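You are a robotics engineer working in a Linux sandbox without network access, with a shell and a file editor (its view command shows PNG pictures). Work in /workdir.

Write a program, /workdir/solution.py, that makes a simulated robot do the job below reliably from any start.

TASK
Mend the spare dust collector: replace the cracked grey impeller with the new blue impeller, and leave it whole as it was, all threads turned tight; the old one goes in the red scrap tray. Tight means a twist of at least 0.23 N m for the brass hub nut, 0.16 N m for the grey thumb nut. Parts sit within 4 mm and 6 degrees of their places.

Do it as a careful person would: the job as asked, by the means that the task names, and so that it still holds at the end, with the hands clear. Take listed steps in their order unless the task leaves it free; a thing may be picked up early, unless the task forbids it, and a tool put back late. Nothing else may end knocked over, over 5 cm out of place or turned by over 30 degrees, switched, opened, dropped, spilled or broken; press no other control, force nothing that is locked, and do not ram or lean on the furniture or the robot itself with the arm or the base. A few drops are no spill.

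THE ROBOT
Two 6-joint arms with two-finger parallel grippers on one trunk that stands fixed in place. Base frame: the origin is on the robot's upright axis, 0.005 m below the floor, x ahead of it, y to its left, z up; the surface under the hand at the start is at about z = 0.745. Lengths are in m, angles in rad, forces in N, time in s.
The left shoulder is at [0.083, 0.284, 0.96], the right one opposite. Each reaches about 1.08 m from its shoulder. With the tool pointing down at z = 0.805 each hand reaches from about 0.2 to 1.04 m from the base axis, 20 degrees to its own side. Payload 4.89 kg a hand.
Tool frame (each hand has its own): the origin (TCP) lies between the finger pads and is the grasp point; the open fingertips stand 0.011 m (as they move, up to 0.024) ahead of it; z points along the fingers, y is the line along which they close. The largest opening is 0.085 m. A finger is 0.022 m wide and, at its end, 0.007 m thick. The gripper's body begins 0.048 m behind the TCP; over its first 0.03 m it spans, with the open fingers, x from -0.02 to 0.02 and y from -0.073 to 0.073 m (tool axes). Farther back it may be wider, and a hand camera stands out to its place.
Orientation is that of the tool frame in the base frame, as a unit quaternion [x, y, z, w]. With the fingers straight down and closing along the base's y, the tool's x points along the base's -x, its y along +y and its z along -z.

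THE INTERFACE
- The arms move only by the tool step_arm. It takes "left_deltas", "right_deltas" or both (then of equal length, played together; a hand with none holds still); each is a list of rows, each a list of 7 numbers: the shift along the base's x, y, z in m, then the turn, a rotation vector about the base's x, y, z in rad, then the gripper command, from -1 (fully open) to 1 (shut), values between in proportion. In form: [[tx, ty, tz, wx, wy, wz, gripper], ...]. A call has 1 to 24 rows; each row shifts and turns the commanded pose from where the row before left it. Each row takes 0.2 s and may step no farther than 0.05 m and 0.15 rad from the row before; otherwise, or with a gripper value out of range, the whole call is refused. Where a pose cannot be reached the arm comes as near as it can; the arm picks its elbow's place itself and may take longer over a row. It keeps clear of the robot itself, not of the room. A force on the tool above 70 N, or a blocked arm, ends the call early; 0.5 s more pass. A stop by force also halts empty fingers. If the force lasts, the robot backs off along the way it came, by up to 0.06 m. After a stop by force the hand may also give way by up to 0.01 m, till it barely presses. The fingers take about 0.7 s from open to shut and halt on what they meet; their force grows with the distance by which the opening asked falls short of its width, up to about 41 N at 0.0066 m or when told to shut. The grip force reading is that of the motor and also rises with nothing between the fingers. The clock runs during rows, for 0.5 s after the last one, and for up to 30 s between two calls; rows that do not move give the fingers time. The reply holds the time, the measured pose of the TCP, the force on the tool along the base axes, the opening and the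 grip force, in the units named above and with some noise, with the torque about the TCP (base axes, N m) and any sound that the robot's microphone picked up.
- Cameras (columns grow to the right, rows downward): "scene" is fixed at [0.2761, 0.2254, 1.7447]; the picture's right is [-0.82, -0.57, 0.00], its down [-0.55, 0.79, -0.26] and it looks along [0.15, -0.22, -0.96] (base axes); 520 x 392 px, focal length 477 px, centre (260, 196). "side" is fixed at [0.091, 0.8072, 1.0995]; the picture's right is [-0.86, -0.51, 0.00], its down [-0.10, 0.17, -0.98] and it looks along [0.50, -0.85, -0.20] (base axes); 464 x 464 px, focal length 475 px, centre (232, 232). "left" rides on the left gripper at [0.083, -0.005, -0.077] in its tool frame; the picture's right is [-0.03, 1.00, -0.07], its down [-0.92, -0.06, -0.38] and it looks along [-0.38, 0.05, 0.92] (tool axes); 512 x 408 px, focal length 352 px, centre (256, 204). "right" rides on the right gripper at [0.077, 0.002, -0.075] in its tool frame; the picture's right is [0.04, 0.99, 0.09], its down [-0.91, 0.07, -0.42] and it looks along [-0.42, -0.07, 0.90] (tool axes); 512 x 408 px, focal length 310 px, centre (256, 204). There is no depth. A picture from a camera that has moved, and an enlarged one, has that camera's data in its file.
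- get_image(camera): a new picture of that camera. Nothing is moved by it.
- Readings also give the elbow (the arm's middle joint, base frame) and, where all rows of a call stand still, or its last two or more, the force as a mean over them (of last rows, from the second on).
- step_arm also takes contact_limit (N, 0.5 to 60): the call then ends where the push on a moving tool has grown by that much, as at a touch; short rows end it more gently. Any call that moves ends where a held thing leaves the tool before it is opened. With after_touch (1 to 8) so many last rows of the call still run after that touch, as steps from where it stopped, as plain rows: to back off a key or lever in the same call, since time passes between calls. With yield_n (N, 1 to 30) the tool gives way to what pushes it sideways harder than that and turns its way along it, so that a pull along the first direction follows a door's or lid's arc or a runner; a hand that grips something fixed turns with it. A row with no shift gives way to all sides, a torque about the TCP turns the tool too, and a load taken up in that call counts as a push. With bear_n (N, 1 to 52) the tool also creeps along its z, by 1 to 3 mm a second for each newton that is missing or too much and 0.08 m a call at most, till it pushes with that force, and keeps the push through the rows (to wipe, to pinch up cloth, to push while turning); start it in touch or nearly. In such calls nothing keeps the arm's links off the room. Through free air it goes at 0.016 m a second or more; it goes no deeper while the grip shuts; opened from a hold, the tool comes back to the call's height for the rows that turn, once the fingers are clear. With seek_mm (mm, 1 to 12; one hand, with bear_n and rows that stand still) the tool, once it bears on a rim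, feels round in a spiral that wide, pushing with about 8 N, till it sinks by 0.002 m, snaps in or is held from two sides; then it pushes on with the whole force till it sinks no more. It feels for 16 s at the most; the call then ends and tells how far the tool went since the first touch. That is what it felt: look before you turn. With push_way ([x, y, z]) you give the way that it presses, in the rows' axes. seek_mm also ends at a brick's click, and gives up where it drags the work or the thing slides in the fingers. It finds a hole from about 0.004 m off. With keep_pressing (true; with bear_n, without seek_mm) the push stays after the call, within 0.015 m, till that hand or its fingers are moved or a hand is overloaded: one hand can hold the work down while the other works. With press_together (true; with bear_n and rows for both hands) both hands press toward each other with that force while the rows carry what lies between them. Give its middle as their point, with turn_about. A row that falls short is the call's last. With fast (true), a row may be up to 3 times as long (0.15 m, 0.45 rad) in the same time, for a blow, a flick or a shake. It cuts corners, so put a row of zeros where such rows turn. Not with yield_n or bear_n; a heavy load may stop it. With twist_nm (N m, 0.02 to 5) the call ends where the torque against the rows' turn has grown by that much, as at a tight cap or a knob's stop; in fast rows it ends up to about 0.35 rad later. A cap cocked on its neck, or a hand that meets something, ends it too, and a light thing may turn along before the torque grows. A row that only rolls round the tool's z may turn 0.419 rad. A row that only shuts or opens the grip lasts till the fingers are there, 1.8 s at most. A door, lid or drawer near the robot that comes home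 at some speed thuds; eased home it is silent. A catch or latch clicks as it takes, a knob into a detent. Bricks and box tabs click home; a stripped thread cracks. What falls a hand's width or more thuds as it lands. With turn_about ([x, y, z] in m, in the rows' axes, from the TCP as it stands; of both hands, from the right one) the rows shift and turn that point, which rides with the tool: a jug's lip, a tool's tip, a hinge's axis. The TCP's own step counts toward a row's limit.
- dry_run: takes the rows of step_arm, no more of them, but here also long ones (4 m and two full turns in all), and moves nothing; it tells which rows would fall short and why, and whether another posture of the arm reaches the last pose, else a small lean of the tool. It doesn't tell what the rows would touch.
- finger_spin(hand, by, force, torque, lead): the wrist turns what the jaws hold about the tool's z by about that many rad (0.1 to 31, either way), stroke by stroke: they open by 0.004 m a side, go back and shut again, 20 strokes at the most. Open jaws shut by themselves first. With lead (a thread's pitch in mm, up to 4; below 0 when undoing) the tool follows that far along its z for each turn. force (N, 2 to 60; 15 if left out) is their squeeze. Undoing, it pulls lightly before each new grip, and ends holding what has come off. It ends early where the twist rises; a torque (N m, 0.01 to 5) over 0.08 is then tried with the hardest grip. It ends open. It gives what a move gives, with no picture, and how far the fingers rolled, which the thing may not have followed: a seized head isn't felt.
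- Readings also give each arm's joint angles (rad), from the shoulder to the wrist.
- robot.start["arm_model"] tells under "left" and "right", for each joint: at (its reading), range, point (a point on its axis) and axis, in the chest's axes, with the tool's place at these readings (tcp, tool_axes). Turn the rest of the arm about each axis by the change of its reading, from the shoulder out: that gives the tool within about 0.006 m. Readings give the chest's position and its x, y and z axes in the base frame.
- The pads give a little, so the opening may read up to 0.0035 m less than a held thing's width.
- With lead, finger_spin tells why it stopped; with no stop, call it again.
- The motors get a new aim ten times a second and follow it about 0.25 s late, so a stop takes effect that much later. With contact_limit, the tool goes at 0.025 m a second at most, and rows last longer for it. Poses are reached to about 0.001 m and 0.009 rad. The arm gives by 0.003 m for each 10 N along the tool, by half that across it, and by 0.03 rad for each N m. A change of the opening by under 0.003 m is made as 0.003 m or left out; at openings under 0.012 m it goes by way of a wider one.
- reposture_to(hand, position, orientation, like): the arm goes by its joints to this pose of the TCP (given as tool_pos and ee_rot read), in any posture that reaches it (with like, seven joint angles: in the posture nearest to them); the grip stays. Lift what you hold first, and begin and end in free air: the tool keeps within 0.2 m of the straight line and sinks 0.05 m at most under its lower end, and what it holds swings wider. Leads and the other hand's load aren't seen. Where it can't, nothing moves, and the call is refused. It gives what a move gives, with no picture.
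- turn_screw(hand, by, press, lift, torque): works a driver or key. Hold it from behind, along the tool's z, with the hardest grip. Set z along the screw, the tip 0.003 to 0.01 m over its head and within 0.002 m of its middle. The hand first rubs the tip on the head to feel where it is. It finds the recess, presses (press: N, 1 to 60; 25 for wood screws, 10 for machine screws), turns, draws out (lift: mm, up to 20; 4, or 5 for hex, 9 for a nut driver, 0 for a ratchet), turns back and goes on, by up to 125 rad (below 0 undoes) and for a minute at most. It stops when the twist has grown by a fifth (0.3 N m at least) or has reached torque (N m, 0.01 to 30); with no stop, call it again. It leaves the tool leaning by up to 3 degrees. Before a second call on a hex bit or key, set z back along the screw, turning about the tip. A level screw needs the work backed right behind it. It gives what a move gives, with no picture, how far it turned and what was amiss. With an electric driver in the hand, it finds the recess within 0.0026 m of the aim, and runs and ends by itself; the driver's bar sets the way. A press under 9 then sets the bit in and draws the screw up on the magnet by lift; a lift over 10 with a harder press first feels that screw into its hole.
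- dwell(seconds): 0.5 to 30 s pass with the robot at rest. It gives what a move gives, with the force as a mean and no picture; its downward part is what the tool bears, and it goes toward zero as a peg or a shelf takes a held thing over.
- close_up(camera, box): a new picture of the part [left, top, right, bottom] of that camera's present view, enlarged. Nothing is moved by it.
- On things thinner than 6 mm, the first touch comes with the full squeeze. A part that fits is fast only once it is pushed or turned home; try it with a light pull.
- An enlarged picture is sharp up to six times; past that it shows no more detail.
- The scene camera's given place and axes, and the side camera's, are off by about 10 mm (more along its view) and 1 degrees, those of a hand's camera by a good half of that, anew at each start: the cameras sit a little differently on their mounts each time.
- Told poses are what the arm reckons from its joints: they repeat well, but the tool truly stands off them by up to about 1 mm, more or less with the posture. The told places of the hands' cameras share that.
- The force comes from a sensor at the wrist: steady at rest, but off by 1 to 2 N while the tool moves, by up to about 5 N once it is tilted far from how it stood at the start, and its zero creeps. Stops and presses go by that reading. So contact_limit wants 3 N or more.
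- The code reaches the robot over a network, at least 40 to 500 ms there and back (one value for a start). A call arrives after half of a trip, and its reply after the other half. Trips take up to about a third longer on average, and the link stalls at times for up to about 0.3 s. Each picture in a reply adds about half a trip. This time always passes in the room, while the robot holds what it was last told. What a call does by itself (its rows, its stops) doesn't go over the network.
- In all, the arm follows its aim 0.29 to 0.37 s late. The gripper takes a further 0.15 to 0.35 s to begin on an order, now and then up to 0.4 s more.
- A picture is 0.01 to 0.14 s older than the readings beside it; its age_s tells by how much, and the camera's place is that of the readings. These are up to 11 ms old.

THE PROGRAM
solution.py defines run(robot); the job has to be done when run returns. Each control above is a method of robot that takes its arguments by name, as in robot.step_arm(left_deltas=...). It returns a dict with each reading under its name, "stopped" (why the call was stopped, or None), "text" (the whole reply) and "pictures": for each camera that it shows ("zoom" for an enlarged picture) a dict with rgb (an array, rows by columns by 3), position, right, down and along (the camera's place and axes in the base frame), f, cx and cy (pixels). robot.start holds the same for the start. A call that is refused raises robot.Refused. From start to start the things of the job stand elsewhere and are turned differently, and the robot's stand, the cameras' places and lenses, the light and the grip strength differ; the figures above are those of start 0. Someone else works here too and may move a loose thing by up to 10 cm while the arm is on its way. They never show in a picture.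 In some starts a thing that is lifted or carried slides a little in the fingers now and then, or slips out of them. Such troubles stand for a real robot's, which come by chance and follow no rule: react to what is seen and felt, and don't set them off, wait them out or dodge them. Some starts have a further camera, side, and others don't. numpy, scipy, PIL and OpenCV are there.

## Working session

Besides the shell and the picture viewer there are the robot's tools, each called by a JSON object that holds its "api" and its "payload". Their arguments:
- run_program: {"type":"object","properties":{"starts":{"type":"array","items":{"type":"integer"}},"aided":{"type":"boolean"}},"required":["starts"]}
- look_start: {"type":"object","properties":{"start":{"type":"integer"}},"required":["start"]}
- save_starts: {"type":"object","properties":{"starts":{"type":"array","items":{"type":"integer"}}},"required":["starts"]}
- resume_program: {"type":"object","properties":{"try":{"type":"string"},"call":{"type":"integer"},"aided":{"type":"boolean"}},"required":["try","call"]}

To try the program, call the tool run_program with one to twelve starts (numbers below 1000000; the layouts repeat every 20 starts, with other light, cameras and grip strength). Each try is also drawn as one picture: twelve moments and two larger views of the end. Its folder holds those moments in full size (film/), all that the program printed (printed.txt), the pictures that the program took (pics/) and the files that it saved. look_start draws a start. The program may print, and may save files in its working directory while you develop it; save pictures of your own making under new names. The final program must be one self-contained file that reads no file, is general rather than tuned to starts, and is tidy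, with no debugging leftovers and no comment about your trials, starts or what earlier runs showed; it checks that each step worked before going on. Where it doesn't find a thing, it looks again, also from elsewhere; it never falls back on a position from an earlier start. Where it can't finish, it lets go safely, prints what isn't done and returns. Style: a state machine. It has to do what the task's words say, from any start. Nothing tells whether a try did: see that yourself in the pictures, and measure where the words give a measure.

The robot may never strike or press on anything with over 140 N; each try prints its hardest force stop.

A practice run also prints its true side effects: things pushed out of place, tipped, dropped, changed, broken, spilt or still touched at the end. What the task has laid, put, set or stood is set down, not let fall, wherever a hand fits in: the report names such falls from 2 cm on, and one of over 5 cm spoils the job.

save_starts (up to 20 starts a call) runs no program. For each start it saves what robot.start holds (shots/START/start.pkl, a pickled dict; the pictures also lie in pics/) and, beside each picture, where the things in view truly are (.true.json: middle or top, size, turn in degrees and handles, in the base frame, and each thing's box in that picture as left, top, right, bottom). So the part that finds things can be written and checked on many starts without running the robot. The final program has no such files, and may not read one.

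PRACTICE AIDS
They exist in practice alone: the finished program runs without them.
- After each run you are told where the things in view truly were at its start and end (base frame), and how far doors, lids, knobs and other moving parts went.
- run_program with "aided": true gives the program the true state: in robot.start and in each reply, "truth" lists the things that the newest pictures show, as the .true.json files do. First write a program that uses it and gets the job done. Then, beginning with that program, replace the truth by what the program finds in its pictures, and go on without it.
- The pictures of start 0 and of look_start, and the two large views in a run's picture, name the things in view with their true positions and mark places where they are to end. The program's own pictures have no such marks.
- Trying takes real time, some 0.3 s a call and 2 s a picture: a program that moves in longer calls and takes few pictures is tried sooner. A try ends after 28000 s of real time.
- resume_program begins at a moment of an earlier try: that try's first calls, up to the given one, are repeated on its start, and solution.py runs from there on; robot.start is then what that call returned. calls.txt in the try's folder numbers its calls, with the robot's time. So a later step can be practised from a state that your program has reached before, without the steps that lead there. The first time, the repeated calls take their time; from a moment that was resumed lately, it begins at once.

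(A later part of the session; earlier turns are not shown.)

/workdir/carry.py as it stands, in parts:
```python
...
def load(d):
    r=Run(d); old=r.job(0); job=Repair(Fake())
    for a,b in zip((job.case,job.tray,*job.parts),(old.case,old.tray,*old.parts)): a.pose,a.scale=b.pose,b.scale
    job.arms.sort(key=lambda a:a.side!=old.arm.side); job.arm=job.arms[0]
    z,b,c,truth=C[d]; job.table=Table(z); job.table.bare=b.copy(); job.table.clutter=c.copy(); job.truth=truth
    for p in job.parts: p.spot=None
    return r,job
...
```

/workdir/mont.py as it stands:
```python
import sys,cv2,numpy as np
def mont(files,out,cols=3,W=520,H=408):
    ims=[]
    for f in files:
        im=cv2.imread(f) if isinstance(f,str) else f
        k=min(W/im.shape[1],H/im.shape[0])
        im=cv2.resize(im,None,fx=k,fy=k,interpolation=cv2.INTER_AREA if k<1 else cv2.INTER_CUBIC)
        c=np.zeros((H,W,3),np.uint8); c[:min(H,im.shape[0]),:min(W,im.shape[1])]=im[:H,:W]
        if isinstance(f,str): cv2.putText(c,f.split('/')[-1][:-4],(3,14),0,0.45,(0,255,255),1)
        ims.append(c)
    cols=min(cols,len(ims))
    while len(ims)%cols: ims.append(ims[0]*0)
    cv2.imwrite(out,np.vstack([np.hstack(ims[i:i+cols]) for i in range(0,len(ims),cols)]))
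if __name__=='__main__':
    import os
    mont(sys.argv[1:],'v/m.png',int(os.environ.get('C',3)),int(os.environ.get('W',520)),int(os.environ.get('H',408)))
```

{"api": "run_program", "payload": {"starts": [240,241,242,243,244,245,246,247,248,249,250,251]}}

```text
start 240: the program ran to its end; ended at 1205 s after 650 calls; force stops 0; side effects: none; picture: runs/035_start240/film.png
truly, at the start (base frame, m): spare dust collector case middle [0.53, 0.168, 0.797], turned -41.0 degrees; blue impeller middle [0.35, -0.072, 0.755], turned 127.0 degrees; fan guard middle [0.53, 0.168, 0.817], turned -41.0 degrees; pleated filter cassette middle [0.53, 0.168, 0.828], turned -41.0 degrees; padded grille middle [0.53, 0.168, 0.839], turned -41.0 degrees; grey thumb nut middle [0.475, 0.216, 0.845], turned -41.0 degrees; grey thumb nut middle [0.585, 0.12, 0.845], turned -41.0 degrees; red scrap tray top [0.491, -0.174, 0.749], turned 61.0 degrees; leaflet middle [0.79, -0.033, 0.885], turned -92.0 degrees; red scrap tray middle [0.491, -0.174, 0.761], turned -119.0 degrees
truly, at the end (base frame, m): spare dust collector case middle [0.531, 0.165, 0.797], turned -42.0 degrees; blue impeller middle [0.531, 0.168, 0.778], turned 102.0 degrees; fan guard middle [0.531, 0.165, 0.817], turned -42.0 degrees; pleated filter cassette middle [0.53, 0.164, 0.828], turned -41.0 degrees; padded grille middle [0.531, 0.164, 0.839], turned -42.0 degrees; grey thumb nut middle [0.476, 0.214, 0.845], turned -85.0 degrees; grey thumb nut middle [0.585, 0.116, 0.845], turned -78.0 degrees; cracked grey impeller middle [0.495, -0.173, 0.76], turned -11.0 degrees; red scrap tray top [0.491, -0.175, 0.749], turned 61.0 degrees
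The dust collector is mended.

start 241: the program ran to its end; ended at 1585 s after 720 calls; force stops 0; side effects: none; picture: runs/035_start241/film.png
truly, at the start (base frame, m): spare dust collector case middle [0.436, 0.116, 0.799], turned -94.0 degrees; blue impeller middle [0.46, -0.198, 0.757], turned -105.0 degrees; fan guard middle [0.436, 0.116, 0.82], turned -94.0 degrees; pleated filter cassette middle [0.436, 0.116, 0.831], turned -94.0 degrees; padded grille middle [0.436, 0.116, 0.842], turned -94.0 degrees; grey thumb nut middle [0.442, 0.191, 0.849], turned -94.0 degrees; grey thumb nut middle [0.431, 0.041, 0.849], turned -94.0 degrees; red scrap tray top [0.62, -0.216, 0.75], turned 90.0 degrees; leaflet middle [0.752, 0.139, 0.883], turned -74.0 degrees; red scrap tray middle [0.62, -0.216, 0.762], turned -90.0 degrees; polish remover bottle middle [0.855, -0.193, 0.814], turned 66.0 degrees; bag of cotton pads middle [0.922, 0.463, 0.846], turned -98.0 degrees
truly, at the end (base frame, m): spare dust collector case middle [0.434, 0.117, 0.799], turned -93.0 degrees; blue impeller middle [0.434, 0.114, 0.78], turned -94.0 degrees; fan guard middle [0.435, 0.116, 0.82], turned -93.0 degrees; pleated filter cassette middle [0.434, 0.116, 0.831], turned -93.0 degrees; padded grille middle [0.435, 0.115, 0.842], turned -94.0 degrees; grey thumb nut middle [0.438, 0.192, 0.849], turned -22.0 degrees; grey thumb nut middle [0.43, 0.041, 0.849], turned 15.0 degrees; cracked grey impeller middle [0.62, -0.218, 0.761], turned -55.0 degrees; red scrap tray top [0.62, -0.216, 0.75], turned 90.0 degrees
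Setback: the first thumb nut does not turn freely
The dust collector is mended.

start 242: the program ran to its end; ended at 1364 s after 724 calls; force stops 0; side effects: none; picture: runs/035_start242/film.png
truly, at the start (base frame, m): spare dust collector case middle [0.518, 0.125, 0.785], turned -99.0 degrees; blue impeller middle [0.493, -0.042, 0.743], turned 65.0 degrees; fan guard middle [0.518, 0.125, 0.805], turned -99.0 degrees; pleated filter cassette middle [0.518, 0.125, 0.816], turned -99.0 degrees; padded grille middle [0.518, 0.125, 0.827], turned -99.0 degrees; grey thumb nut middle [0.53, 0.198, 0.834], turned -99.0 degrees; grey thumb nut middle [0.506, 0.052, 0.834], turned -99.0 degrees; red scrap tray top [0.603, -0.236, 0.737], turned 72.0 degrees; small spray bottle middle [0.663, 0.571, 0.845], turned -168.0 degrees; red scrap tray middle [0.603, -0.236, 0.747], turned -108.0 degrees; leaflet middle [0.787, 0.178, 0.87], turned -93.0 degrees; bag of cotton pads middle [0.893, -0.259, 0.833], turned -24.0 degrees; polish remover bottle middle [0.924, 0.522, 0.801], turned -21.0 degrees
truly, at the end (base frame, m): spare dust collector case middle [0.518, 0.125, 0.785], turned -99.0 degrees; blue impeller middle [0.52, 0.128, 0.766], turned 44.0 degrees; fan guard middle [0.519, 0.125, 0.805], turned -99.0 degrees; pleated filter cassette middle [0.518, 0.126, 0.816], turned -99.0 degrees; padded grille middle [0.519, 0.125, 0.827], turned -99.0 degrees; grey thumb nut middle [0.53, 0.198, 0.834], turned 11.0 degrees; grey thumb nut middle [0.506, 0.053, 0.834], turned 33.0 degrees; cracked grey impeller middle [0.605, -0.239, 0.747], turned -72.0 degrees; red scrap tray top [0.604, -0.236, 0.737], turned 72.0 degrees
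Setback: the hub nut is no longer where it was
The dust collector is mended.

start 243: the program ran to its end; ended at 1601 s after 764 calls; force stops 0; side effects: none; picture: runs/035_start243/film.png
truly, at the start (base frame, m): spare dust collector case middle [0.477, 0.14, 0.79], turned -131.0 degrees; blue impeller middle [0.367, -0.085, 0.748], turned -42.0 degrees; fan guard middle [0.477, 0.14, 0.81], turned -131.0 degrees; pleated filter cassette middle [0.477, 0.14, 0.82], turned -131.0 degrees; padded grille middle [0.477, 0.14, 0.832], turned -131.0 degrees; grey thumb nut middle [0.525, 0.196, 0.838], turned -131.0 degrees; grey thumb nut middle [0.429, 0.085, 0.838], turned -131.0 degrees; red scrap tray top [0.54, -0.189, 0.742], turned 94.0 degrees; bag of cotton pads middle [0.566, 0.427, 0.838], turned 168.0 degrees; red scrap tray middle [0.54, -0.189, 0.754], turned -86.0 degrees; leaflet middle [0.759, 0.069, 0.874], turned -89.0 degrees; dusting brush middle [0.799, 0.404, 0.798], turned -46.0 degrees
truly, at the end (base frame, m): spare dust collector case middle [0.475, 0.14, 0.79], turned -132.0 degrees; blue impeller middle [0.477, 0.138, 0.771], turned -61.0 degrees; fan guard middle [0.476, 0.141, 0.81], turned -132.0 degrees; pleated filter cassette middle [0.475, 0.141, 0.82], turned -132.0 degrees; padded grille middle [0.476, 0.14, 0.832], turned -132.0 degrees; grey thumb nut middle [0.524, 0.195, 0.838], turned -147.0 degrees; grey thumb nut middle [0.426, 0.086, 0.838], turned -129.0 degrees; cracked grey impeller middle [0.538, -0.191, 0.752], turned -140.0 degrees; red scrap tray top [0.54, -0.189, 0.742], turned 94.0 degrees; polish remover bottle middle [0.477, -0.474, 0.806], turned -23.0 degrees
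Setback: the fingers met something above the fan guard
The dust collector is mended.

start 244: the program ran to its end; ended at 1431 s after 690 calls; force stops 0; side effects: none; picture: runs/035_start244/film.png
truly, at the start (base frame, m): spare dust collector case middle [0.561, 0.111, 0.784], turned -45.0 degrees; blue impeller middle [0.438, -0.217, 0.741], turned -104.0 degrees; fan guard middle [0.561, 0.111, 0.805], turned -45.0 degrees; pleated filter cassette middle [0.561, 0.111, 0.816], turned -45.0 degrees; padded grille middle [0.561, 0.111, 0.827], turned -45.0 degrees; grey thumb nut middle [0.508, 0.165, 0.834], turned -45.0 degrees; grey thumb nut middle [0.614, 0.057, 0.834], turned -45.0 degrees; red scrap tray top [0.618, -0.194, 0.735], turned 96.0 degrees; red scrap tray middle [0.618, -0.194, 0.746], turned -84.0 degrees; small spray bottle middle [0.728, -0.425, 0.843], turned 178.0 degrees; leaflet middle [0.88, -0.05, 0.871], turned -82.0 degrees
truly, at the end (base frame, m): spare dust collector case middle [0.561, 0.112, 0.784], turned -46.0 degrees; blue impeller middle [0.56, 0.109, 0.764], turned -118.0 degrees; fan guard middle [0.561, 0.111, 0.804], turned -46.0 degrees; pleated filter cassette middle [0.561, 0.111, 0.816], turned -45.0 degrees; padded grille middle [0.561, 0.111, 0.827], turned -45.0 degrees; grey thumb nut middle [0.508, 0.166, 0.834], turned 21.0 degrees; grey thumb nut middle [0.614, 0.058, 0.834], turned 91.0 degrees; cracked grey impeller middle [0.617, -0.196, 0.745], turned -66.0 degrees; red scrap tray top [0.618, -0.194, 0.735], turned 96.0 degrees
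The dust collector is mended.

start 245: the program ran to its end; ended at 1328 s after 742 calls; force stops 0; side effects: none; picture: runs/035_start245/film.png
truly, at the start (base frame, m): spare dust collector case middle [0.437, 0.123, 0.786], turned -66.0 degrees; blue impeller middle [0.347, -0.1, 0.742], turned 5.0 degrees; fan guard middle [0.437, 0.123, 0.806], turned -66.0 degrees; pleated filter cassette middle [0.437, 0.123, 0.818], turned -66.0 degrees; padded grille middle [0.437, 0.123, 0.829], turned -66.0 degrees; grey thumb nut middle [0.406, 0.193, 0.837], turned -66.0 degrees; grey thumb nut middle [0.468, 0.052, 0.837], turned -66.0 degrees; red scrap tray top [0.497, -0.24, 0.735], turned 91.0 degrees; hand gel pump bottle middle [0.472, 0.473, 0.833], turned -1.0 degrees; leaflet middle [0.699, 0.132, 0.874], turned -88.0 degrees; red scrap tray middle [0.497, -0.24, 0.747], turned -89.0 degrees; dusting brush middle [0.744, -0.308, 0.791], turned -13.0 degrees
truly, at the end (base frame, m): spare dust collector case middle [0.437, 0.125, 0.786], turned -68.0 degrees; blue impeller middle [0.44, 0.125, 0.765], turned 3.0 degrees; fan guard middle [0.437, 0.124, 0.806], turned -68.0 degrees; pleated filter cassette middle [0.437, 0.123, 0.818], turned -68.0 degrees; padded grille middle [0.438, 0.124, 0.829], turned -68.0 degrees; grey thumb nut middle [0.409, 0.196, 0.837], turned -111.0 degrees; grey thumb nut middle [0.465, 0.053, 0.837], turned 50.0 degrees; cracked grey impeller middle [0.5, -0.241, 0.746], turned -72.0 degrees; red scrap tray top [0.497, -0.24, 0.735], turned 91.0 degrees; hand gel pump bottle middle [0.472, 0.473, 0.833], turned -1.0 degrees
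Setback: the fingers did not close on the hub nut
Setback: the fingers met something above the hub nut
The dust collector is mended.

start 246: the program ran to its end; ended at 1253 s after 656 calls; force stops 0; side effects: none; picture: runs/035_start246/film.png
truly, at the start (base frame, m): spare dust collector case middle [0.498, 0.276, 0.786], turned -70.0 degrees; blue impeller middle [0.533, 0.042, 0.744], turned 143.0 degrees; fan guard middle [0.498, 0.276, 0.806], turned -70.0 degrees; pleated filter cassette middle [0.498, 0.276, 0.817], turned -70.0 degrees; padded grille middle [0.498, 0.276, 0.828], turned -70.0 degrees; grey thumb nut middle [0.472, 0.346, 0.835], turned -70.0 degrees; grey thumb nut middle [0.523, 0.206, 0.835], turned -70.0 degrees; red scrap tray top [0.544, -0.192, 0.737], turned 94.0 degrees; leaflet middle [0.834, 0.1, 0.86], turned -86.0 degrees; red scrap tray middle [0.544, -0.192, 0.748], turned -86.0 degrees
truly, at the end (base frame, m): spare dust collector case middle [0.499, 0.274, 0.786], turned -70.0 degrees; blue impeller middle [0.497, 0.276, 0.766], turned 145.0 degrees; fan guard middle [0.5, 0.274, 0.806], turned -70.0 degrees; pleated filter cassette middle [0.5, 0.274, 0.817], turned -70.0 degrees; padded grille middle [0.5, 0.273, 0.828], turned -70.0 degrees; grey thumb nut middle [0.474, 0.344, 0.835], turned 35.0 degrees; grey thumb nut middle [0.525, 0.204, 0.835], turned 56.0 degrees; cracked grey impeller middle [0.545, -0.195, 0.747], turned -68.0 degrees; red scrap tray top [0.544, -0.192, 0.737], turned 94.0 degrees; small spray bottle middle [0.503, -0.48, 0.845], turned 169.0 degrees
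The dust collector is mended.

start 247: the program ran to its end; ended at 1527 s after 753 calls; force stops 0; side effects: none; picture: runs/035_start247/film.png
truly, at the start (base frame, m): spare dust collector case middle [0.603, 0.147, 0.799], turned -125.0 degrees; blue impeller middle [0.486, -0.26, 0.754], turned 10.0 degrees; fan guard middle [0.603, 0.147, 0.82], turned -125.0 degrees; pleated filter cassette middle [0.603, 0.147, 0.831], turned -125.0 degrees; padded grille middle [0.603, 0.147, 0.843], turned -125.0 degrees; grey thumb nut middle [0.648, 0.21, 0.85], turned -125.0 degrees; grey thumb nut middle [0.559, 0.083, 0.85], turned -125.0 degrees; red scrap tray top [0.669, -0.241, 0.748], turned 80.0 degrees; red scrap tray middle [0.669, -0.241, 0.759], turned -100.0 degrees; leaflet middle [0.883, -0.035, 0.884], turned -89.0 degrees
truly, at the end (base frame, m): spare dust collector case middle [0.601, 0.15, 0.799], turned -128.0 degrees; blue impeller middle [0.603, 0.15, 0.778], turned 16.0 degrees; fan guard middle [0.601, 0.15, 0.82], turned -127.0 degrees; pleated filter cassette middle [0.6, 0.151, 0.831], turned -128.0 degrees; padded grille middle [0.601, 0.15, 0.843], turned -128.0 degrees; grey thumb nut middle [0.648, 0.211, 0.85], turned 111.0 degrees; grey thumb nut middle [0.553, 0.089, 0.85], turned 118.0 degrees; cracked grey impeller middle [0.668, -0.242, 0.759], turned -137.0 degrees; red scrap tray top [0.669, -0.241, 0.748], turned 80.0 degrees
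Setback: the unit cannot be made out
The dust collector is mended.

start 248: the program ran to its end; ended at 1381 s after 768 calls; force stops 0; side effects: none; picture: runs/035_start248/film.png
truly, at the start (base frame, m): spare dust collector case middle [0.474, 0.152, 0.793], turned -87.0 degrees; blue impeller middle [0.5, -0.027, 0.75], turned 104.0 degrees; fan guard middle [0.474, 0.152, 0.814], turned -87.0 degrees; pleated filter cassette middle [0.474, 0.152, 0.825], turned -87.0 degrees; padded grille middle [0.474, 0.152, 0.837], turned -87.0 degrees; grey thumb nut middle [0.471, 0.229, 0.844], turned -87.0 degrees; grey thumb nut middle [0.478, 0.076, 0.844], turned -87.0 degrees; red scrap tray top [0.481, -0.298, 0.743], turned 112.0 degrees; small spray bottle middle [0.553, 0.43, 0.851], turned -94.0 degrees; leaflet middle [0.787, -0.084, 0.872], turned -84.0 degrees; hand gel pump bottle middle [0.698, 0.293, 0.841], turned -117.0 degrees; red scrap tray middle [0.481, -0.298, 0.753], turned -68.0 degrees
truly, at the end (base frame, m): spare dust collector case middle [0.472, 0.154, 0.793], turned -88.0 degrees; blue impeller middle [0.475, 0.156, 0.773], turned 55.0 degrees; fan guard middle [0.473, 0.153, 0.814], turned -88.0 degrees; pleated filter cassette middle [0.473, 0.154, 0.825], turned -89.0 degrees; padded grille middle [0.473, 0.153, 0.837], turned -89.0 degrees; grey thumb nut middle [0.47, 0.231, 0.844], turned 100.0 degrees; grey thumb nut middle [0.475, 0.078, 0.844], turned 142.0 degrees; cracked grey impeller middle [0.482, -0.305, 0.754], turned -122.0 degrees; red scrap tray top [0.481, -0.298, 0.743], turned 112.0 degrees
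Setback: the fingers met something above the fan guard
Setback: the unit cannot be made out
The dust collector is mended.

start 249: the program ran to its end; ended at 1180 s after 655 calls; force stops 0; side effects: none; picture: runs/035_start249/film.png
truly, at the start (base frame, m): spare dust collector case middle [0.424, 0.166, 0.786], turned -71.0 degrees; blue impeller middle [0.377, -0.069, 0.743], turned -142.0 degrees; fan guard middle [0.424, 0.166, 0.807], turned -71.0 degrees; pleated filter cassette middle [0.424, 0.166, 0.818], turned -71.0 degrees; padded grille middle [0.424, 0.166, 0.829], turned -71.0 degrees; grey thumb nut middle [0.4, 0.237, 0.836], turned -71.0 degrees; grey thumb nut middle [0.448, 0.094, 0.836], turned -71.0 degrees; red scrap tray top [0.564, -0.205, 0.736], turned 102.0 degrees; bag of cotton pads middle [0.658, 0.538, 0.832], turned 173.0 degrees; red scrap tray middle [0.564, -0.205, 0.747], turned -78.0 degrees; leaflet middle [0.779, 0.159, 0.863], turned -70.0 degrees
truly, at the end (base frame, m): spare dust collector case middle [0.424, 0.165, 0.786], turned -72.0 degrees; blue impeller middle [0.422, 0.163, 0.766], turned -144.0 degrees; fan guard middle [0.424, 0.164, 0.807], turned -72.0 degrees; pleated filter cassette middle [0.424, 0.164, 0.818], turned -73.0 degrees; padded grille middle [0.424, 0.164, 0.829], turned -72.0 degrees; grey thumb nut middle [0.4, 0.237, 0.836], turned -161.0 degrees; grey thumb nut middle [0.447, 0.093, 0.836], turned -166.0 degrees; cracked grey impeller middle [0.566, -0.208, 0.747], turned -61.0 degrees; red scrap tray top [0.564, -0.205, 0.736], turned 102.0 degrees
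The dust collector is mended.

start 250: the program ran to its end; ended at 1288 s after 662 calls; force stops 0; side effects: none; picture: runs/035_start250/film.png
truly, at the start (base frame, m): spare dust collector case middle [0.517, 0.214, 0.802], turned -143.0 degrees; blue impeller middle [0.348, -0.059, 0.76], turned -166.0 degrees; fan guard middle [0.517, 0.214, 0.822], turned -143.0 degrees; pleated filter cassette middle [0.517, 0.214, 0.833], turned -143.0 degrees; padded grille middle [0.517, 0.214, 0.844], turned -143.0 degrees; grey thumb nut middle [0.576, 0.259, 0.851], turned -143.0 degrees; grey thumb nut middle [0.457, 0.169, 0.851], turned -143.0 degrees; red scrap tray top [0.56, -0.147, 0.754], turned 43.0 degrees; hand gel pump bottle middle [0.553, 0.475, 0.852], turned -97.0 degrees; bag of cotton pads middle [0.632, 0.622, 0.849], turned -102.0 degrees; red scrap tray middle [0.56, -0.147, 0.765], turned -137.0 degrees; dusting brush middle [0.74, 0.528, 0.81], turned 141.0 degrees
truly, at the end (base frame, m): spare dust collector case middle [0.513, 0.213, 0.802], turned -146.0 degrees; blue impeller middle [0.511, 0.214, 0.783], turned 142.0 degrees; fan guard middle [0.514, 0.213, 0.822], turned -146.0 degrees; pleated filter cassette middle [0.513, 0.212, 0.833], turned -146.0 degrees; padded grille middle [0.513, 0.212, 0.844], turned -146.0 degrees; grey thumb nut middle [0.574, 0.255, 0.851], turned 121.0 degrees; grey thumb nut middle [0.452, 0.171, 0.851], turned 138.0 degrees; cracked grey impeller middle [0.559, -0.151, 0.764], turned -101.0 degrees; red scrap tray top [0.56, -0.147, 0.754], turned 43.0 degrees; hand gel pump bottle middle [0.553, 0.475, 0.852], turned -97.0 degrees
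The dust collector is mended.

start 251: the program ran to its end; ended at 1137 s after 646 calls; force stops 0; side effects: none; picture: runs/035_start251/film.png
truly, at the start (base frame, m): spare dust collector case middle [0.459, 0.318, 0.799], turned -35.0 degrees; blue impeller middle [0.41, 0.052, 0.755], turned -50.0 degrees; fan guard middle [0.459, 0.318, 0.82], turned -35.0 degrees; pleated filter cassette middle [0.459, 0.318, 0.831], turned -35.0 degrees; padded grille middle [0.459, 0.318, 0.843], turned -35.0 degrees; grey thumb nut middle [0.396, 0.363, 0.85], turned -35.0 degrees; grey thumb nut middle [0.523, 0.273, 0.85], turned -35.0 degrees; red scrap tray top [0.506, -0.146, 0.747], turned 119.0 degrees; small spray bottle middle [0.471, 0.629, 0.856], turned 58.0 degrees; leaflet middle [0.724, 0.006, 0.867], turned -88.0 degrees; red scrap tray middle [0.506, -0.146, 0.758], turned -61.0 degrees
truly, at the end (base frame, m): spare dust collector case middle [0.458, 0.319, 0.799], turned -35.0 degrees; blue impeller middle [0.46, 0.317, 0.778], turned -35.0 degrees; fan guard middle [0.458, 0.319, 0.82], turned -35.0 degrees; pleated filter cassette middle [0.458, 0.319, 0.831], turned -34.0 degrees; padded grille middle [0.458, 0.318, 0.843], turned -34.0 degrees; grey thumb nut middle [0.394, 0.363, 0.85], turned -3.0 degrees; grey thumb nut middle [0.522, 0.275, 0.85], turned 12.0 degrees; cracked grey impeller middle [0.508, -0.147, 0.758], turned -43.0 degrees; red scrap tray top [0.506, -0.146, 0.747], turned 119.0 degrees; small spray bottle middle [0.471, 0.629, 0.856], turned 58.0 degrees
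The dust collector is mended.
```

```bash
cd /workdir
cat > hubs.py <<'EOF'
import sys,glob,json,cv2,numpy as np
tiles=[]
for d in sorted(glob.glob('runs/%s_start*'%sys.argv[1])):
    best=None
    for f in sorted(glob.glob(d+'/pics/*_left.png')+glob.glob(d+'/pics/*_right.png'),key=lambda f:int(f.split('/')[-1].split('_')[0])):
        im=cv2.imread(f); b,g,r=[im[...,k].astype(float)+1 for k in range(3)]
        blue=(b>1.6*r)&(b>1.15*g)&(b>60)
        if blue.sum()<2500: continue
        n,l,st,c=cv2.connectedComponentsWithStats(cv2.morphologyEx(blue.astype(np.uint8),cv2.MORPH_CLOSE,np.ones((5,5))))
        k=1+st[1:,4].argmax(); x,y=c[k].astype(int)
        brass=((r>1.5*b)&(g>1.3*b))[max(y-35,0):y+25,max(x-25,0):x+25].sum()
        j=json.load(open(f[:-4]+'.json'))
        if st[k,4]>2500 and brass>250: best=(f,x,y)
    if best is None: print(d,'none'); continue
    f,x,y=best; im=cv2.copyMakeBorder(cv2.imread(f),130,130,130,130,cv2.BORDER_CONSTANT)[y:y+260,x:x+260].copy()
    cv2.putText(im,d[-3:]+' '+f.split('/')[-1][:4],(4,16),0,.55,(0,255,255),2); tiles.append(im)
while len(tiles)%4: tiles.append(0*tiles[0])
cv2.imwrite('v/m.png',np.vstack([np.hstack(tiles[i:i+4]) for i in range(0,len(tiles),4)]))
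EOF
python3 hubs.py 035
```

```text
runs/035_start247 none
```

View /workdir/v/m.png

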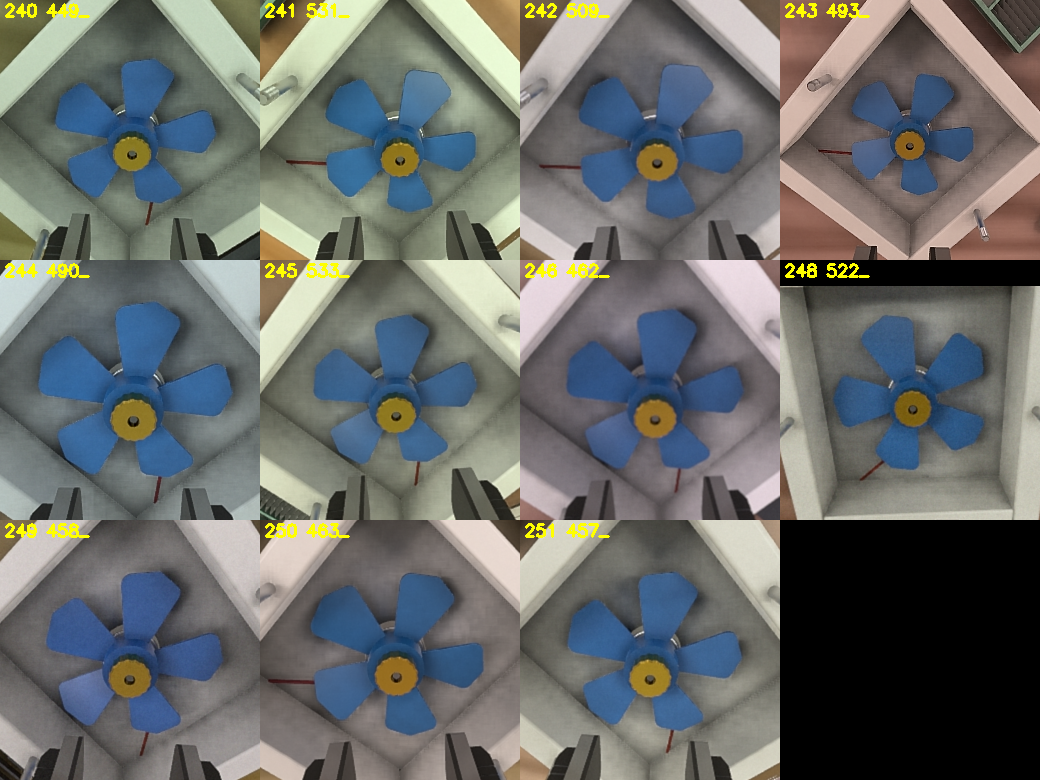

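```bash
cd /workdir; sed -i 's/blue=(b>1.6\*r)&(b>1.15\*g)&(b>60)/blue=(b>1.35*r)\&(b>1.1*g)\&(b>45)/; s/blue.sum()<2500/blue.sum()<1800/; s/st\[k,4\]>2500 and brass>250/st[k,4]>1800 and brass>180/' hubs.py; sed -i "s/glob.glob('runs\/%s_start\*'%sys.argv\[1\])/glob.glob('runs\/%s'%sys.argv[1])/" hubs.py; python3 hubs.py '035_start247'; cmp solution.py v/solution_034.py && echo same
```

```text
runs/035_start247 none
sameTraceback (most recent call last):
  File "/workdir/hubs.py", line 18, in <module>
    cv2.imwrite('v/m.png',np.vstack([np.hstack(tiles[i:i+4]) for i in range(0,len(tiles),4)]))
                          ~~~~~~~~~^^^^^^^^^^^^^^^^^^^^^^^^^^^^^^^^^^^^^^^^^^^^^^^^^^^^^^^^^^
    return _nx.concatenate(arrs, 0, dtype=dtype, casting=casting)
           ~~~~~~~~~~~~~~~^^^^^^^^^^^^^^^^^^^^^^^^^^^^^^^^^^^^^^^
ValueError: need at least one array to concatenate
```

View /workdir/v/m.png

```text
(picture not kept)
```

```bash
cd /workdir; F=$(ls runs/035_start247/pics/*_left.png | awk -F/ '{split($NF,a,"_"); if (a[1]+0>440 && a[1]+0<640) print}'); echo $F | wc -w; C=6 W=200 H=160 python3 mont.py $(echo $F | cut -d' ' -f1-30)
```

```text
21
```

View /workdir/v/m.png

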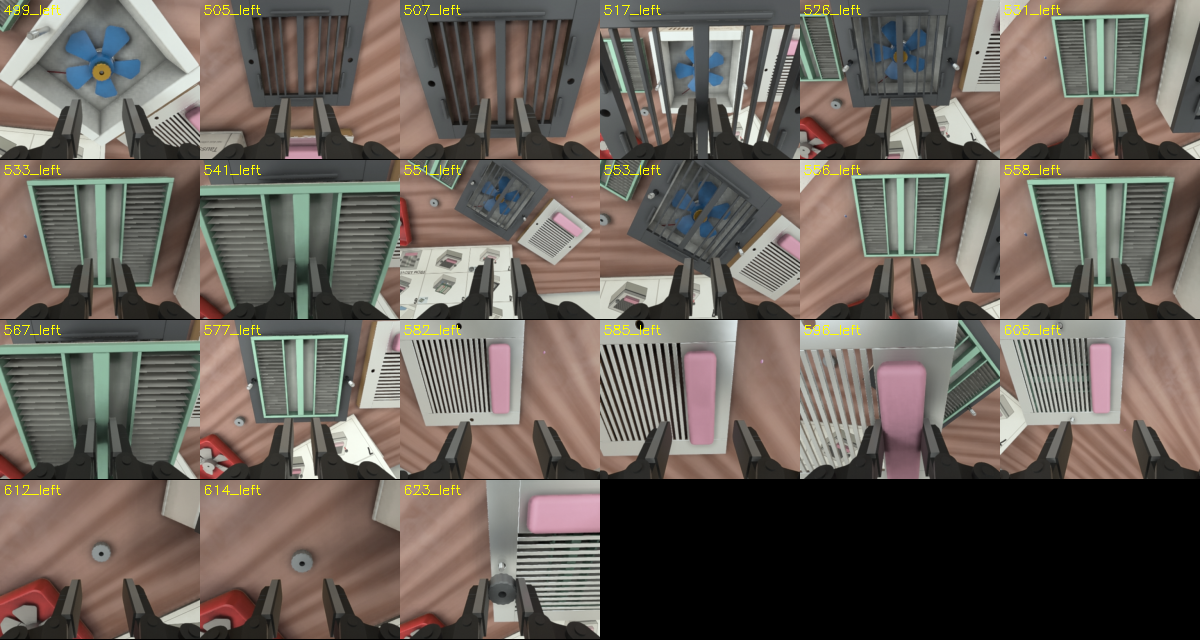

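{"api": "run_program", "payload": {"starts": [252,253,254,255,256,257,258,259,260,261,262,263]}}

```text
start 252: the program ran to its end; ended at 1404 s after 772 calls; force stops 0; side effects: none; picture: runs/036_start252/film.png
truly, at the start (base frame, m): spare dust collector case middle [0.538, 0.224, 0.795], turned -90.0 degrees; blue impeller middle [0.424, 0.043, 0.753], turned 107.0 degrees; fan guard middle [0.538, 0.224, 0.815], turned -90.0 degrees; pleated filter cassette middle [0.538, 0.224, 0.825], turned -90.0 degrees; padded grille middle [0.538, 0.224, 0.836], turned -90.0 degrees; grey thumb nut middle [0.538, 0.297, 0.843], turned -90.0 degrees; grey thumb nut middle [0.537, 0.151, 0.843], turned -90.0 degrees; red scrap tray top [0.387, -0.156, 0.747], turned 94.0 degrees; red scrap tray middle [0.387, -0.156, 0.758], turned -86.0 degrees; leaflet middle [0.805, 0.111, 0.87], turned -103.0 degrees; polish remover bottle middle [0.7, 0.512, 0.811], turned 164.0 degrees
truly, at the end (base frame, m): spare dust collector case middle [0.535, 0.223, 0.795], turned -91.0 degrees; blue impeller middle [0.537, 0.225, 0.776], turned 53.0 degrees; fan guard middle [0.535, 0.222, 0.815], turned -92.0 degrees; pleated filter cassette middle [0.535, 0.22, 0.825], turned -92.0 degrees; padded grille middle [0.534, 0.222, 0.836], turned -91.0 degrees; grey thumb nut middle [0.536, 0.296, 0.843], turned -115.0 degrees; grey thumb nut middle [0.534, 0.149, 0.843], turned -47.0 degrees; cracked grey impeller middle [0.388, -0.158, 0.757], turned -69.0 degrees; red scrap tray top [0.387, -0.156, 0.747], turned 94.0 degrees
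Setback: the left arm was stopped: stopped in row 6 (left hand): the held thing left the tool; the commanded pose is now the measured one
Setback: the grille slipped out of the fingers
The dust collector is mended.

start 253: the program ran to its end; ended at 1390 s after 740 calls; force stops 0; side effects: none; picture: runs/036_start253/film.png
truly, at the start (base frame, m): spare dust collector case middle [0.546, 0.069, 0.802], turned -70.0 degrees; blue impeller middle [0.366, 0.079, 0.758], turned -170.0 degrees; fan guard middle [0.546, 0.069, 0.823], turned -70.0 degrees; pleated filter cassette middle [0.546, 0.069, 0.834], turned -70.0 degrees; padded grille middle [0.546, 0.069, 0.846], turned -70.0 degrees; grey thumb nut middle [0.52, 0.141, 0.853], turned -70.0 degrees; grey thumb nut middle [0.572, -0.004, 0.853], turned -70.0 degrees; red scrap tray top [0.493, -0.142, 0.751], turned 99.0 degrees; red scrap tray middle [0.493, -0.142, 0.762], turned -81.0 degrees; polish remover bottle middle [0.581, 0.276, 0.816], turned -72.0 degrees; leaflet middle [0.795, 0.136, 0.88], turned -83.0 degrees
truly, at the end (base frame, m): spare dust collector case middle [0.547, 0.07, 0.802], turned -71.0 degrees; blue impeller middle [0.545, 0.072, 0.782], turned 144.0 degrees; fan guard middle [0.548, 0.07, 0.823], turned -71.0 degrees; pleated filter cassette middle [0.547, 0.071, 0.834], turned -71.0 degrees; padded grille middle [0.548, 0.07, 0.846], turned -71.0 degrees; grey thumb nut middle [0.522, 0.143, 0.853], turned 171.0 degrees; grey thumb nut middle [0.572, -0.003, 0.853], turned -175.0 degrees; cracked grey impeller middle [0.494, -0.145, 0.762], turned -63.0 degrees; red scrap tray top [0.493, -0.142, 0.751], turned 99.0 degrees
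The dust collector is mended.

start 254: the program ran to its end; ended at 1310 s after 723 calls; force stops 0; side effects: none; picture: runs/036_start254/film.png
truly, at the start (base frame, m): spare dust collector case middle [0.547, 0.186, 0.791], turned -108.0 degrees; blue impeller middle [0.421, 0.019, 0.75], turned 178.0 degrees; fan guard middle [0.547, 0.186, 0.81], turned -108.0 degrees; pleated filter cassette middle [0.547, 0.186, 0.821], turned -108.0 degrees; padded grille middle [0.547, 0.186, 0.832], turned -108.0 degrees; grey thumb nut middle [0.57, 0.255, 0.839], turned -108.0 degrees; grey thumb nut middle [0.524, 0.118, 0.839], turned -108.0 degrees; red scrap tray top [0.471, -0.161, 0.743], turned 61.0 degrees; red scrap tray middle [0.471, -0.161, 0.753], turned -119.0 degrees; dusting brush middle [0.83, 0.463, 0.8], turned 76.0 degrees; leaflet middle [0.832, 0.11, 0.882], turned -88.0 degrees; polish remover bottle middle [0.722, -0.375, 0.808], turned -122.0 degrees
truly, at the end (base frame, m): spare dust collector case middle [0.547, 0.188, 0.791], turned -109.0 degrees; blue impeller middle [0.547, 0.191, 0.772], turned 107.0 degrees; fan guard middle [0.547, 0.189, 0.81], turned -108.0 degrees; pleated filter cassette middle [0.548, 0.19, 0.821], turned -108.0 degrees; padded grille middle [0.548, 0.189, 0.832], turned -109.0 degrees; grey thumb nut middle [0.57, 0.257, 0.839], turned 70.0 degrees; grey thumb nut middle [0.524, 0.12, 0.839], turned 92.0 degrees; cracked grey impeller middle [0.471, -0.164, 0.753], turned -83.0 degrees; red scrap tray top [0.471, -0.161, 0.743], turned 61.0 degrees
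Setback: the fingers met something above the filter
The dust collector is mended.

start 255: the program ran to its end; ended at 1355 s after 717 calls; force stops 0; side effects: none; picture: runs/036_start255/film.png
truly, at the start (base frame, m): spare dust collector case middle [0.833, 0.167, 0.791], turned -158.0 degrees; blue impeller middle [0.745, -0.153, 0.747], turned 53.0 degrees; fan guard middle [0.833, 0.167, 0.812], turned -158.0 degrees; pleated filter cassette middle [0.833, 0.167, 0.823], turned -158.0 degrees; padded grille middle [0.833, 0.167, 0.834], turned -158.0 degrees; grey thumb nut middle [0.904, 0.196, 0.842], turned -158.0 degrees; grey thumb nut middle [0.762, 0.137, 0.842], turned -158.0 degrees; red scrap tray top [0.903, -0.157, 0.741], turned 90.0 degrees
truly, at the end (base frame, m): spare dust collector case middle [0.833, 0.168, 0.791], turned -158.0 degrees; blue impeller middle [0.835, 0.17, 0.771], turned 58.0 degrees; fan guard middle [0.833, 0.167, 0.812], turned -158.0 degrees; pleated filter cassette middle [0.833, 0.167, 0.823], turned -158.0 degrees; padded grille middle [0.832, 0.167, 0.834], turned -158.0 degrees; grey thumb nut middle [0.903, 0.197, 0.842], turned -102.0 degrees; grey thumb nut middle [0.762, 0.139, 0.842], turned -152.0 degrees; cracked grey impeller middle [0.898, -0.159, 0.752], turned -145.0 degrees; red scrap tray top [0.903, -0.157, 0.741], turned 90.0 degrees
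The dust collector is mended.

start 256: the program ran to its end; ended at 1484 s after 707 calls; force stops 0; side effects: none; picture: runs/036_start256/film.png
truly, at the start (base frame, m): spare dust collector case middle [0.542, 0.013, 0.792], turned -82.0 degrees; blue impeller middle [0.358, -0.132, 0.748], turned -111.0 degrees; fan guard middle [0.542, 0.013, 0.813], turned -82.0 degrees; pleated filter cassette middle [0.542, 0.013, 0.824], turned -82.0 degrees; padded grille middle [0.542, 0.013, 0.836], turned -82.0 degrees; grey thumb nut middle [0.531, 0.09, 0.843], turned -82.0 degrees; grey thumb nut middle [0.552, -0.064, 0.843], turned -82.0 degrees; red scrap tray top [0.551, -0.28, 0.741], turned 97.0 degrees; bag of cotton pads middle [0.843, 0.284, 0.837], turned -85.0 degrees; red scrap tray middle [0.551, -0.28, 0.751], turned -83.0 degrees; leaflet middle [0.797, -0.138, 0.88], turned -89.0 degrees
truly, at the end (base frame, m): spare dust collector case middle [0.54, 0.015, 0.792], turned -82.0 degrees; blue impeller middle [0.538, 0.014, 0.772], turned -155.0 degrees; fan guard middle [0.541, 0.014, 0.813], turned -82.0 degrees; pleated filter cassette middle [0.541, 0.015, 0.824], turned -82.0 degrees; padded grille middle [0.541, 0.015, 0.836], turned -82.0 degrees; grey thumb nut middle [0.53, 0.091, 0.843], turned -162.0 degrees; grey thumb nut middle [0.551, -0.062, 0.843], turned -148.0 degrees; cracked grey impeller middle [0.552, -0.283, 0.752], turned -65.0 degrees; red scrap tray top [0.551, -0.28, 0.741], turned 97.0 degrees
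Setback: the fan guard is no longer where it was
The dust collector is mended.

start 257: the program ran to its end; ended at 1386 s after 727 calls; force stops 0; side effects: none; picture: runs/036_start257/film.png
truly, at the start (base frame, m): spare dust collector case middle [0.476, 0.141, 0.786], turned -62.0 degrees; blue impeller middle [0.408, -0.091, 0.742], turned -137.0 degrees; fan guard middle [0.476, 0.141, 0.807], turned -62.0 degrees; pleated filter cassette middle [0.476, 0.141, 0.818], turned -62.0 degrees; padded grille middle [0.476, 0.141, 0.83], turned -62.0 degrees; grey thumb nut middle [0.44, 0.209, 0.837], turned -62.0 degrees; grey thumb nut middle [0.512, 0.073, 0.837], turned -62.0 degrees; red scrap tray top [0.665, -0.184, 0.735], turned 86.0 degrees; bag of cotton pads middle [0.505, 0.495, 0.831], turned 50.0 degrees; leaflet middle [0.744, 0.19, 0.865], turned -81.0 degrees; red scrap tray middle [0.665, -0.184, 0.745], turned -94.0 degrees; hand gel pump bottle middle [0.899, -0.208, 0.834], turned -117.0 degrees
truly, at the end (base frame, m): spare dust collector case middle [0.473, 0.143, 0.786], turned -65.0 degrees; blue impeller middle [0.471, 0.141, 0.766], turned -138.0 degrees; fan guard middle [0.473, 0.143, 0.807], turned -65.0 degrees; pleated filter cassette middle [0.474, 0.142, 0.818], turned -65.0 degrees; padded grille middle [0.474, 0.142, 0.83], turned -65.0 degrees; grey thumb nut middle [0.441, 0.213, 0.837], turned -8.0 degrees; grey thumb nut middle [0.506, 0.074, 0.837], turned 5.0 degrees; cracked grey impeller middle [0.667, -0.187, 0.746], turned -59.0 degrees; red scrap tray top [0.665, -0.184, 0.735], turned 86.0 degrees; bag of cotton pads middle [0.505, 0.495, 0.831], turned 50.0 degrees
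Setback: the fingers did not close on the second thumb nut
The dust collector is mended.

start 258: the program ran to its end; ended at 1324 s after 697 calls; force stops 0; side effects: none; picture: runs/036_start258/film.png
truly, at the start (base frame, m): spare dust collector case middle [0.423, 0.149, 0.788], turned -59.0 degrees; blue impeller middle [0.382, -0.114, 0.744], turned 84.0 degrees; fan guard middle [0.423, 0.149, 0.809], turned -59.0 degrees; pleated filter cassette middle [0.423, 0.149, 0.82], turned -59.0 degrees; padded grille middle [0.423, 0.149, 0.832], turned -59.0 degrees; grey thumb nut middle [0.383, 0.214, 0.839], turned -59.0 degrees; grey thumb nut middle [0.463, 0.083, 0.839], turned -59.0 degrees; red scrap tray top [0.57, -0.147, 0.737], turned 107.0 degrees; dusting brush middle [0.565, 0.3, 0.794], turned 57.0 degrees; red scrap tray middle [0.57, -0.147, 0.748], turned -73.0 degrees; leaflet middle [0.81, 0.162, 0.875], turned -82.0 degrees
truly, at the end (base frame, m): spare dust collector case middle [0.423, 0.148, 0.788], turned -60.0 degrees; blue impeller middle [0.424, 0.151, 0.768], turned 84.0 degrees; fan guard middle [0.424, 0.147, 0.809], turned -60.0 degrees; pleated filter cassette middle [0.422, 0.147, 0.82], turned -60.0 degrees; padded grille middle [0.424, 0.147, 0.832], turned -60.0 degrees; grey thumb nut middle [0.384, 0.214, 0.839], turned 35.0 degrees; grey thumb nut middle [0.462, 0.081, 0.839], turned 53.0 degrees; cracked grey impeller middle [0.571, -0.15, 0.748], turned -55.0 degrees; red scrap tray top [0.57, -0.147, 0.737], turned 107.0 degrees
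Setback: the hub nut is no longer where it was
The dust collector is mended.

start 259: the program ran to its end; ended at 1315 s after 708 calls; force stops 0; side effects: none; picture: runs/036_start259/film.png
truly, at the start (base frame, m): spare dust collector case middle [0.465, 0.299, 0.801], turned -93.0 degrees; blue impeller middle [0.328, -0.005, 0.757], turned 37.0 degrees; fan guard middle [0.465, 0.299, 0.822], turned -93.0 degrees; pleated filter cassette middle [0.465, 0.299, 0.833], turned -93.0 degrees; padded grille middle [0.465, 0.299, 0.845], turned -93.0 degrees; grey thumb nut middle [0.47, 0.376, 0.852], turned -93.0 degrees; grey thumb nut middle [0.461, 0.221, 0.852], turned -93.0 degrees; red scrap tray top [0.531, -0.086, 0.75], turned 100.0 degrees; red scrap tray middle [0.531, -0.086, 0.76], turned -80.0 degrees
truly, at the end (base frame, m): spare dust collector case middle [0.466, 0.299, 0.801], turned -92.0 degrees; blue impeller middle [0.468, 0.302, 0.78], turned 51.0 degrees; fan guard middle [0.466, 0.3, 0.822], turned -92.0 degrees; pleated filter cassette middle [0.465, 0.302, 0.833], turned -92.0 degrees; padded grille middle [0.466, 0.3, 0.845], turned -92.0 degrees; grey thumb nut middle [0.469, 0.377, 0.852], turned 167.0 degrees; grey thumb nut middle [0.463, 0.222, 0.852], turned -106.0 degrees; cracked grey impeller middle [0.533, -0.089, 0.761], turned -63.0 degrees; red scrap tray top [0.531, -0.086, 0.75], turned 100.0 degrees
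The dust collector is mended.

start 260: the program ran to its end; ended at 1420 s after 675 calls; force stops 0; side effects: none; picture: runs/036_start260/film.png
truly, at the start (base frame, m): spare dust collector case middle [0.53, 0.168, 0.797], turned -41.0 degrees; blue impeller middle [0.35, -0.072, 0.755], turned 127.0 degrees; fan guard middle [0.53, 0.168, 0.817], turned -41.0 degrees; pleated filter cassette middle [0.53, 0.168, 0.828], turned -41.0 degrees; padded grille middle [0.53, 0.168, 0.839], turned -41.0 degrees; grey thumb nut middle [0.475, 0.216, 0.845], turned -41.0 degrees; grey thumb nut middle [0.585, 0.12, 0.845], turned -41.0 degrees; red scrap tray top [0.491, -0.174, 0.749], turned 61.0 degrees; red scrap tray middle [0.491, -0.174, 0.761], turned -119.0 degrees; leaflet middle [0.79, -0.033, 0.885], turned -92.0 degrees
truly, at the end (base frame, m): spare dust collector case middle [0.528, 0.17, 0.797], turned -40.0 degrees; blue impeller middle [0.528, 0.172, 0.778], turned 104.0 degrees; fan guard middle [0.529, 0.169, 0.817], turned -40.0 degrees; pleated filter cassette middle [0.528, 0.17, 0.828], turned -40.0 degrees; padded grille middle [0.529, 0.169, 0.839], turned -40.0 degrees; grey thumb nut middle [0.472, 0.217, 0.845], turned -77.0 degrees; grey thumb nut middle [0.585, 0.123, 0.845], turned -132.0 degrees; cracked grey impeller middle [0.495, -0.172, 0.76], turned -11.0 degrees; red scrap tray top [0.491, -0.174, 0.749], turned 61.0 degrees
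The dust collector is mended.

start 261: the program ran to its end; ended at 1193 s after 670 calls; force stops 0; side effects: none; picture: runs/036_start261/film.png
truly, at the start (base frame, m): spare dust collector case middle [0.436, 0.116, 0.799], turned -94.0 degrees; blue impeller middle [0.46, -0.198, 0.757], turned -105.0 degrees; fan guard middle [0.436, 0.116, 0.82], turned -94.0 degrees; pleated filter cassette middle [0.436, 0.116, 0.831], turned -94.0 degrees; padded grille middle [0.436, 0.116, 0.842], turned -94.0 degrees; grey thumb nut middle [0.442, 0.191, 0.849], turned -94.0 degrees; grey thumb nut middle [0.431, 0.041, 0.849], turned -94.0 degrees; red scrap tray top [0.62, -0.216, 0.75], turned 90.0 degrees; red scrap tray middle [0.62, -0.216, 0.762], turned -90.0 degrees; leaflet middle [0.752, 0.139, 0.883], turned -74.0 degrees; polish remover bottle middle [0.855, -0.193, 0.814], turned 66.0 degrees
truly, at the end (base frame, m): spare dust collector case middle [0.436, 0.116, 0.799], turned -94.0 degrees; blue impeller middle [0.436, 0.114, 0.78], turned -95.0 degrees; fan guard middle [0.436, 0.116, 0.82], turned -94.0 degrees; pleated filter cassette middle [0.436, 0.116, 0.831], turned -94.0 degrees; padded grille middle [0.436, 0.115, 0.842], turned -94.0 degrees; grey thumb nut middle [0.441, 0.191, 0.849], turned -5.0 degrees; grey thumb nut middle [0.43, 0.041, 0.849], turned 7.0 degrees; cracked grey impeller middle [0.622, -0.217, 0.761], turned -55.0 degrees; red scrap tray top [0.62, -0.216, 0.75], turned 90.0 degrees
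The dust collector is mended.

start 262: the program ran to its end; ended at 1334 s after 719 calls; force stops 0; side effects: none; picture: runs/036_start262/film.png
truly, at the start (base frame, m): spare dust collector case middle [0.518, 0.125, 0.785], turned -99.0 degrees; blue impeller middle [0.493, -0.042, 0.743], turned 65.0 degrees; fan guard middle [0.518, 0.125, 0.805], turned -99.0 degrees; pleated filter cassette middle [0.518, 0.125, 0.816], turned -99.0 degrees; padded grille middle [0.518, 0.125, 0.827], turned -99.0 degrees; grey thumb nut middle [0.53, 0.198, 0.834], turned -99.0 degrees; grey thumb nut middle [0.506, 0.052, 0.834], turned -99.0 degrees; red scrap tray top [0.603, -0.236, 0.737], turned 72.0 degrees; red scrap tray middle [0.603, -0.236, 0.747], turned -108.0 degrees; small spray bottle middle [0.663, 0.571, 0.845], turned -168.0 degrees; bag of cotton pads middle [0.893, -0.259, 0.833], turned -24.0 degrees; leaflet middle [0.787, 0.178, 0.87], turned -93.0 degrees
truly, at the end (base frame, m): spare dust collector case middle [0.517, 0.126, 0.785], turned -100.0 degrees; blue impeller middle [0.519, 0.128, 0.766], turned 45.0 degrees; fan guard middle [0.517, 0.125, 0.805], turned -100.0 degrees; pleated filter cassette middle [0.517, 0.125, 0.816], turned -100.0 degrees; padded grille middle [0.517, 0.125, 0.827], turned -100.0 degrees; grey thumb nut middle [0.53, 0.199, 0.834], turned 17.0 degrees; grey thumb nut middle [0.504, 0.054, 0.834], turned 38.0 degrees; cracked grey impeller middle [0.604, -0.236, 0.747], turned -73.0 degrees; red scrap tray top [0.603, -0.236, 0.737], turned 72.0 degrees
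The dust collector is mended.

start 263: the program ran to its end; ended at 1261 s after 693 calls; force stops 0; side effects: none; picture: runs/036_start263/film.png
truly, at the start (base frame, m): spare dust collector case middle [0.477, 0.14, 0.79], turned -131.0 degrees; blue impeller middle [0.367, -0.085, 0.748], turned -42.0 degrees; fan guard middle [0.477, 0.14, 0.81], turned -131.0 degrees; pleated filter cassette middle [0.477, 0.14, 0.821], turned -131.0 degrees; padded grille middle [0.477, 0.14, 0.832], turned -131.0 degrees; grey thumb nut middle [0.525, 0.196, 0.838], turned -131.0 degrees; grey thumb nut middle [0.429, 0.085, 0.838], turned -131.0 degrees; red scrap tray top [0.54, -0.189, 0.742], turned 94.0 degrees; bag of cotton pads middle [0.566, 0.427, 0.838], turned 168.0 degrees; red scrap tray middle [0.54, -0.189, 0.754], turned -86.0 degrees; leaflet middle [0.759, 0.069, 0.874], turned -89.0 degrees; dusting brush middle [0.799, 0.404, 0.798], turned -46.0 degrees
truly, at the end (base frame, m): spare dust collector case middle [0.474, 0.139, 0.79], turned -131.0 degrees; blue impeller middle [0.476, 0.137, 0.771], turned -60.0 degrees; fan guard middle [0.475, 0.139, 0.81], turned -131.0 degrees; pleated filter cassette middle [0.474, 0.139, 0.82], turned -131.0 degrees; padded grille middle [0.474, 0.138, 0.832], turned -131.0 degrees; grey thumb nut middle [0.522, 0.195, 0.838], turned -147.0 degrees; grey thumb nut middle [0.426, 0.084, 0.838], turned -127.0 degrees; cracked grey impeller middle [0.538, -0.19, 0.752], turned -140.0 degrees; red scrap tray top [0.54, -0.189, 0.742], turned 94.0 degrees; polish remover bottle middle [0.477, -0.474, 0.806], turned -23.0 degrees
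Setback: the left arm was stopped: stopped in row 17 (left hand): the held thing left the tool; the commanded pose is now the measured one
The dust collector is mended.
```

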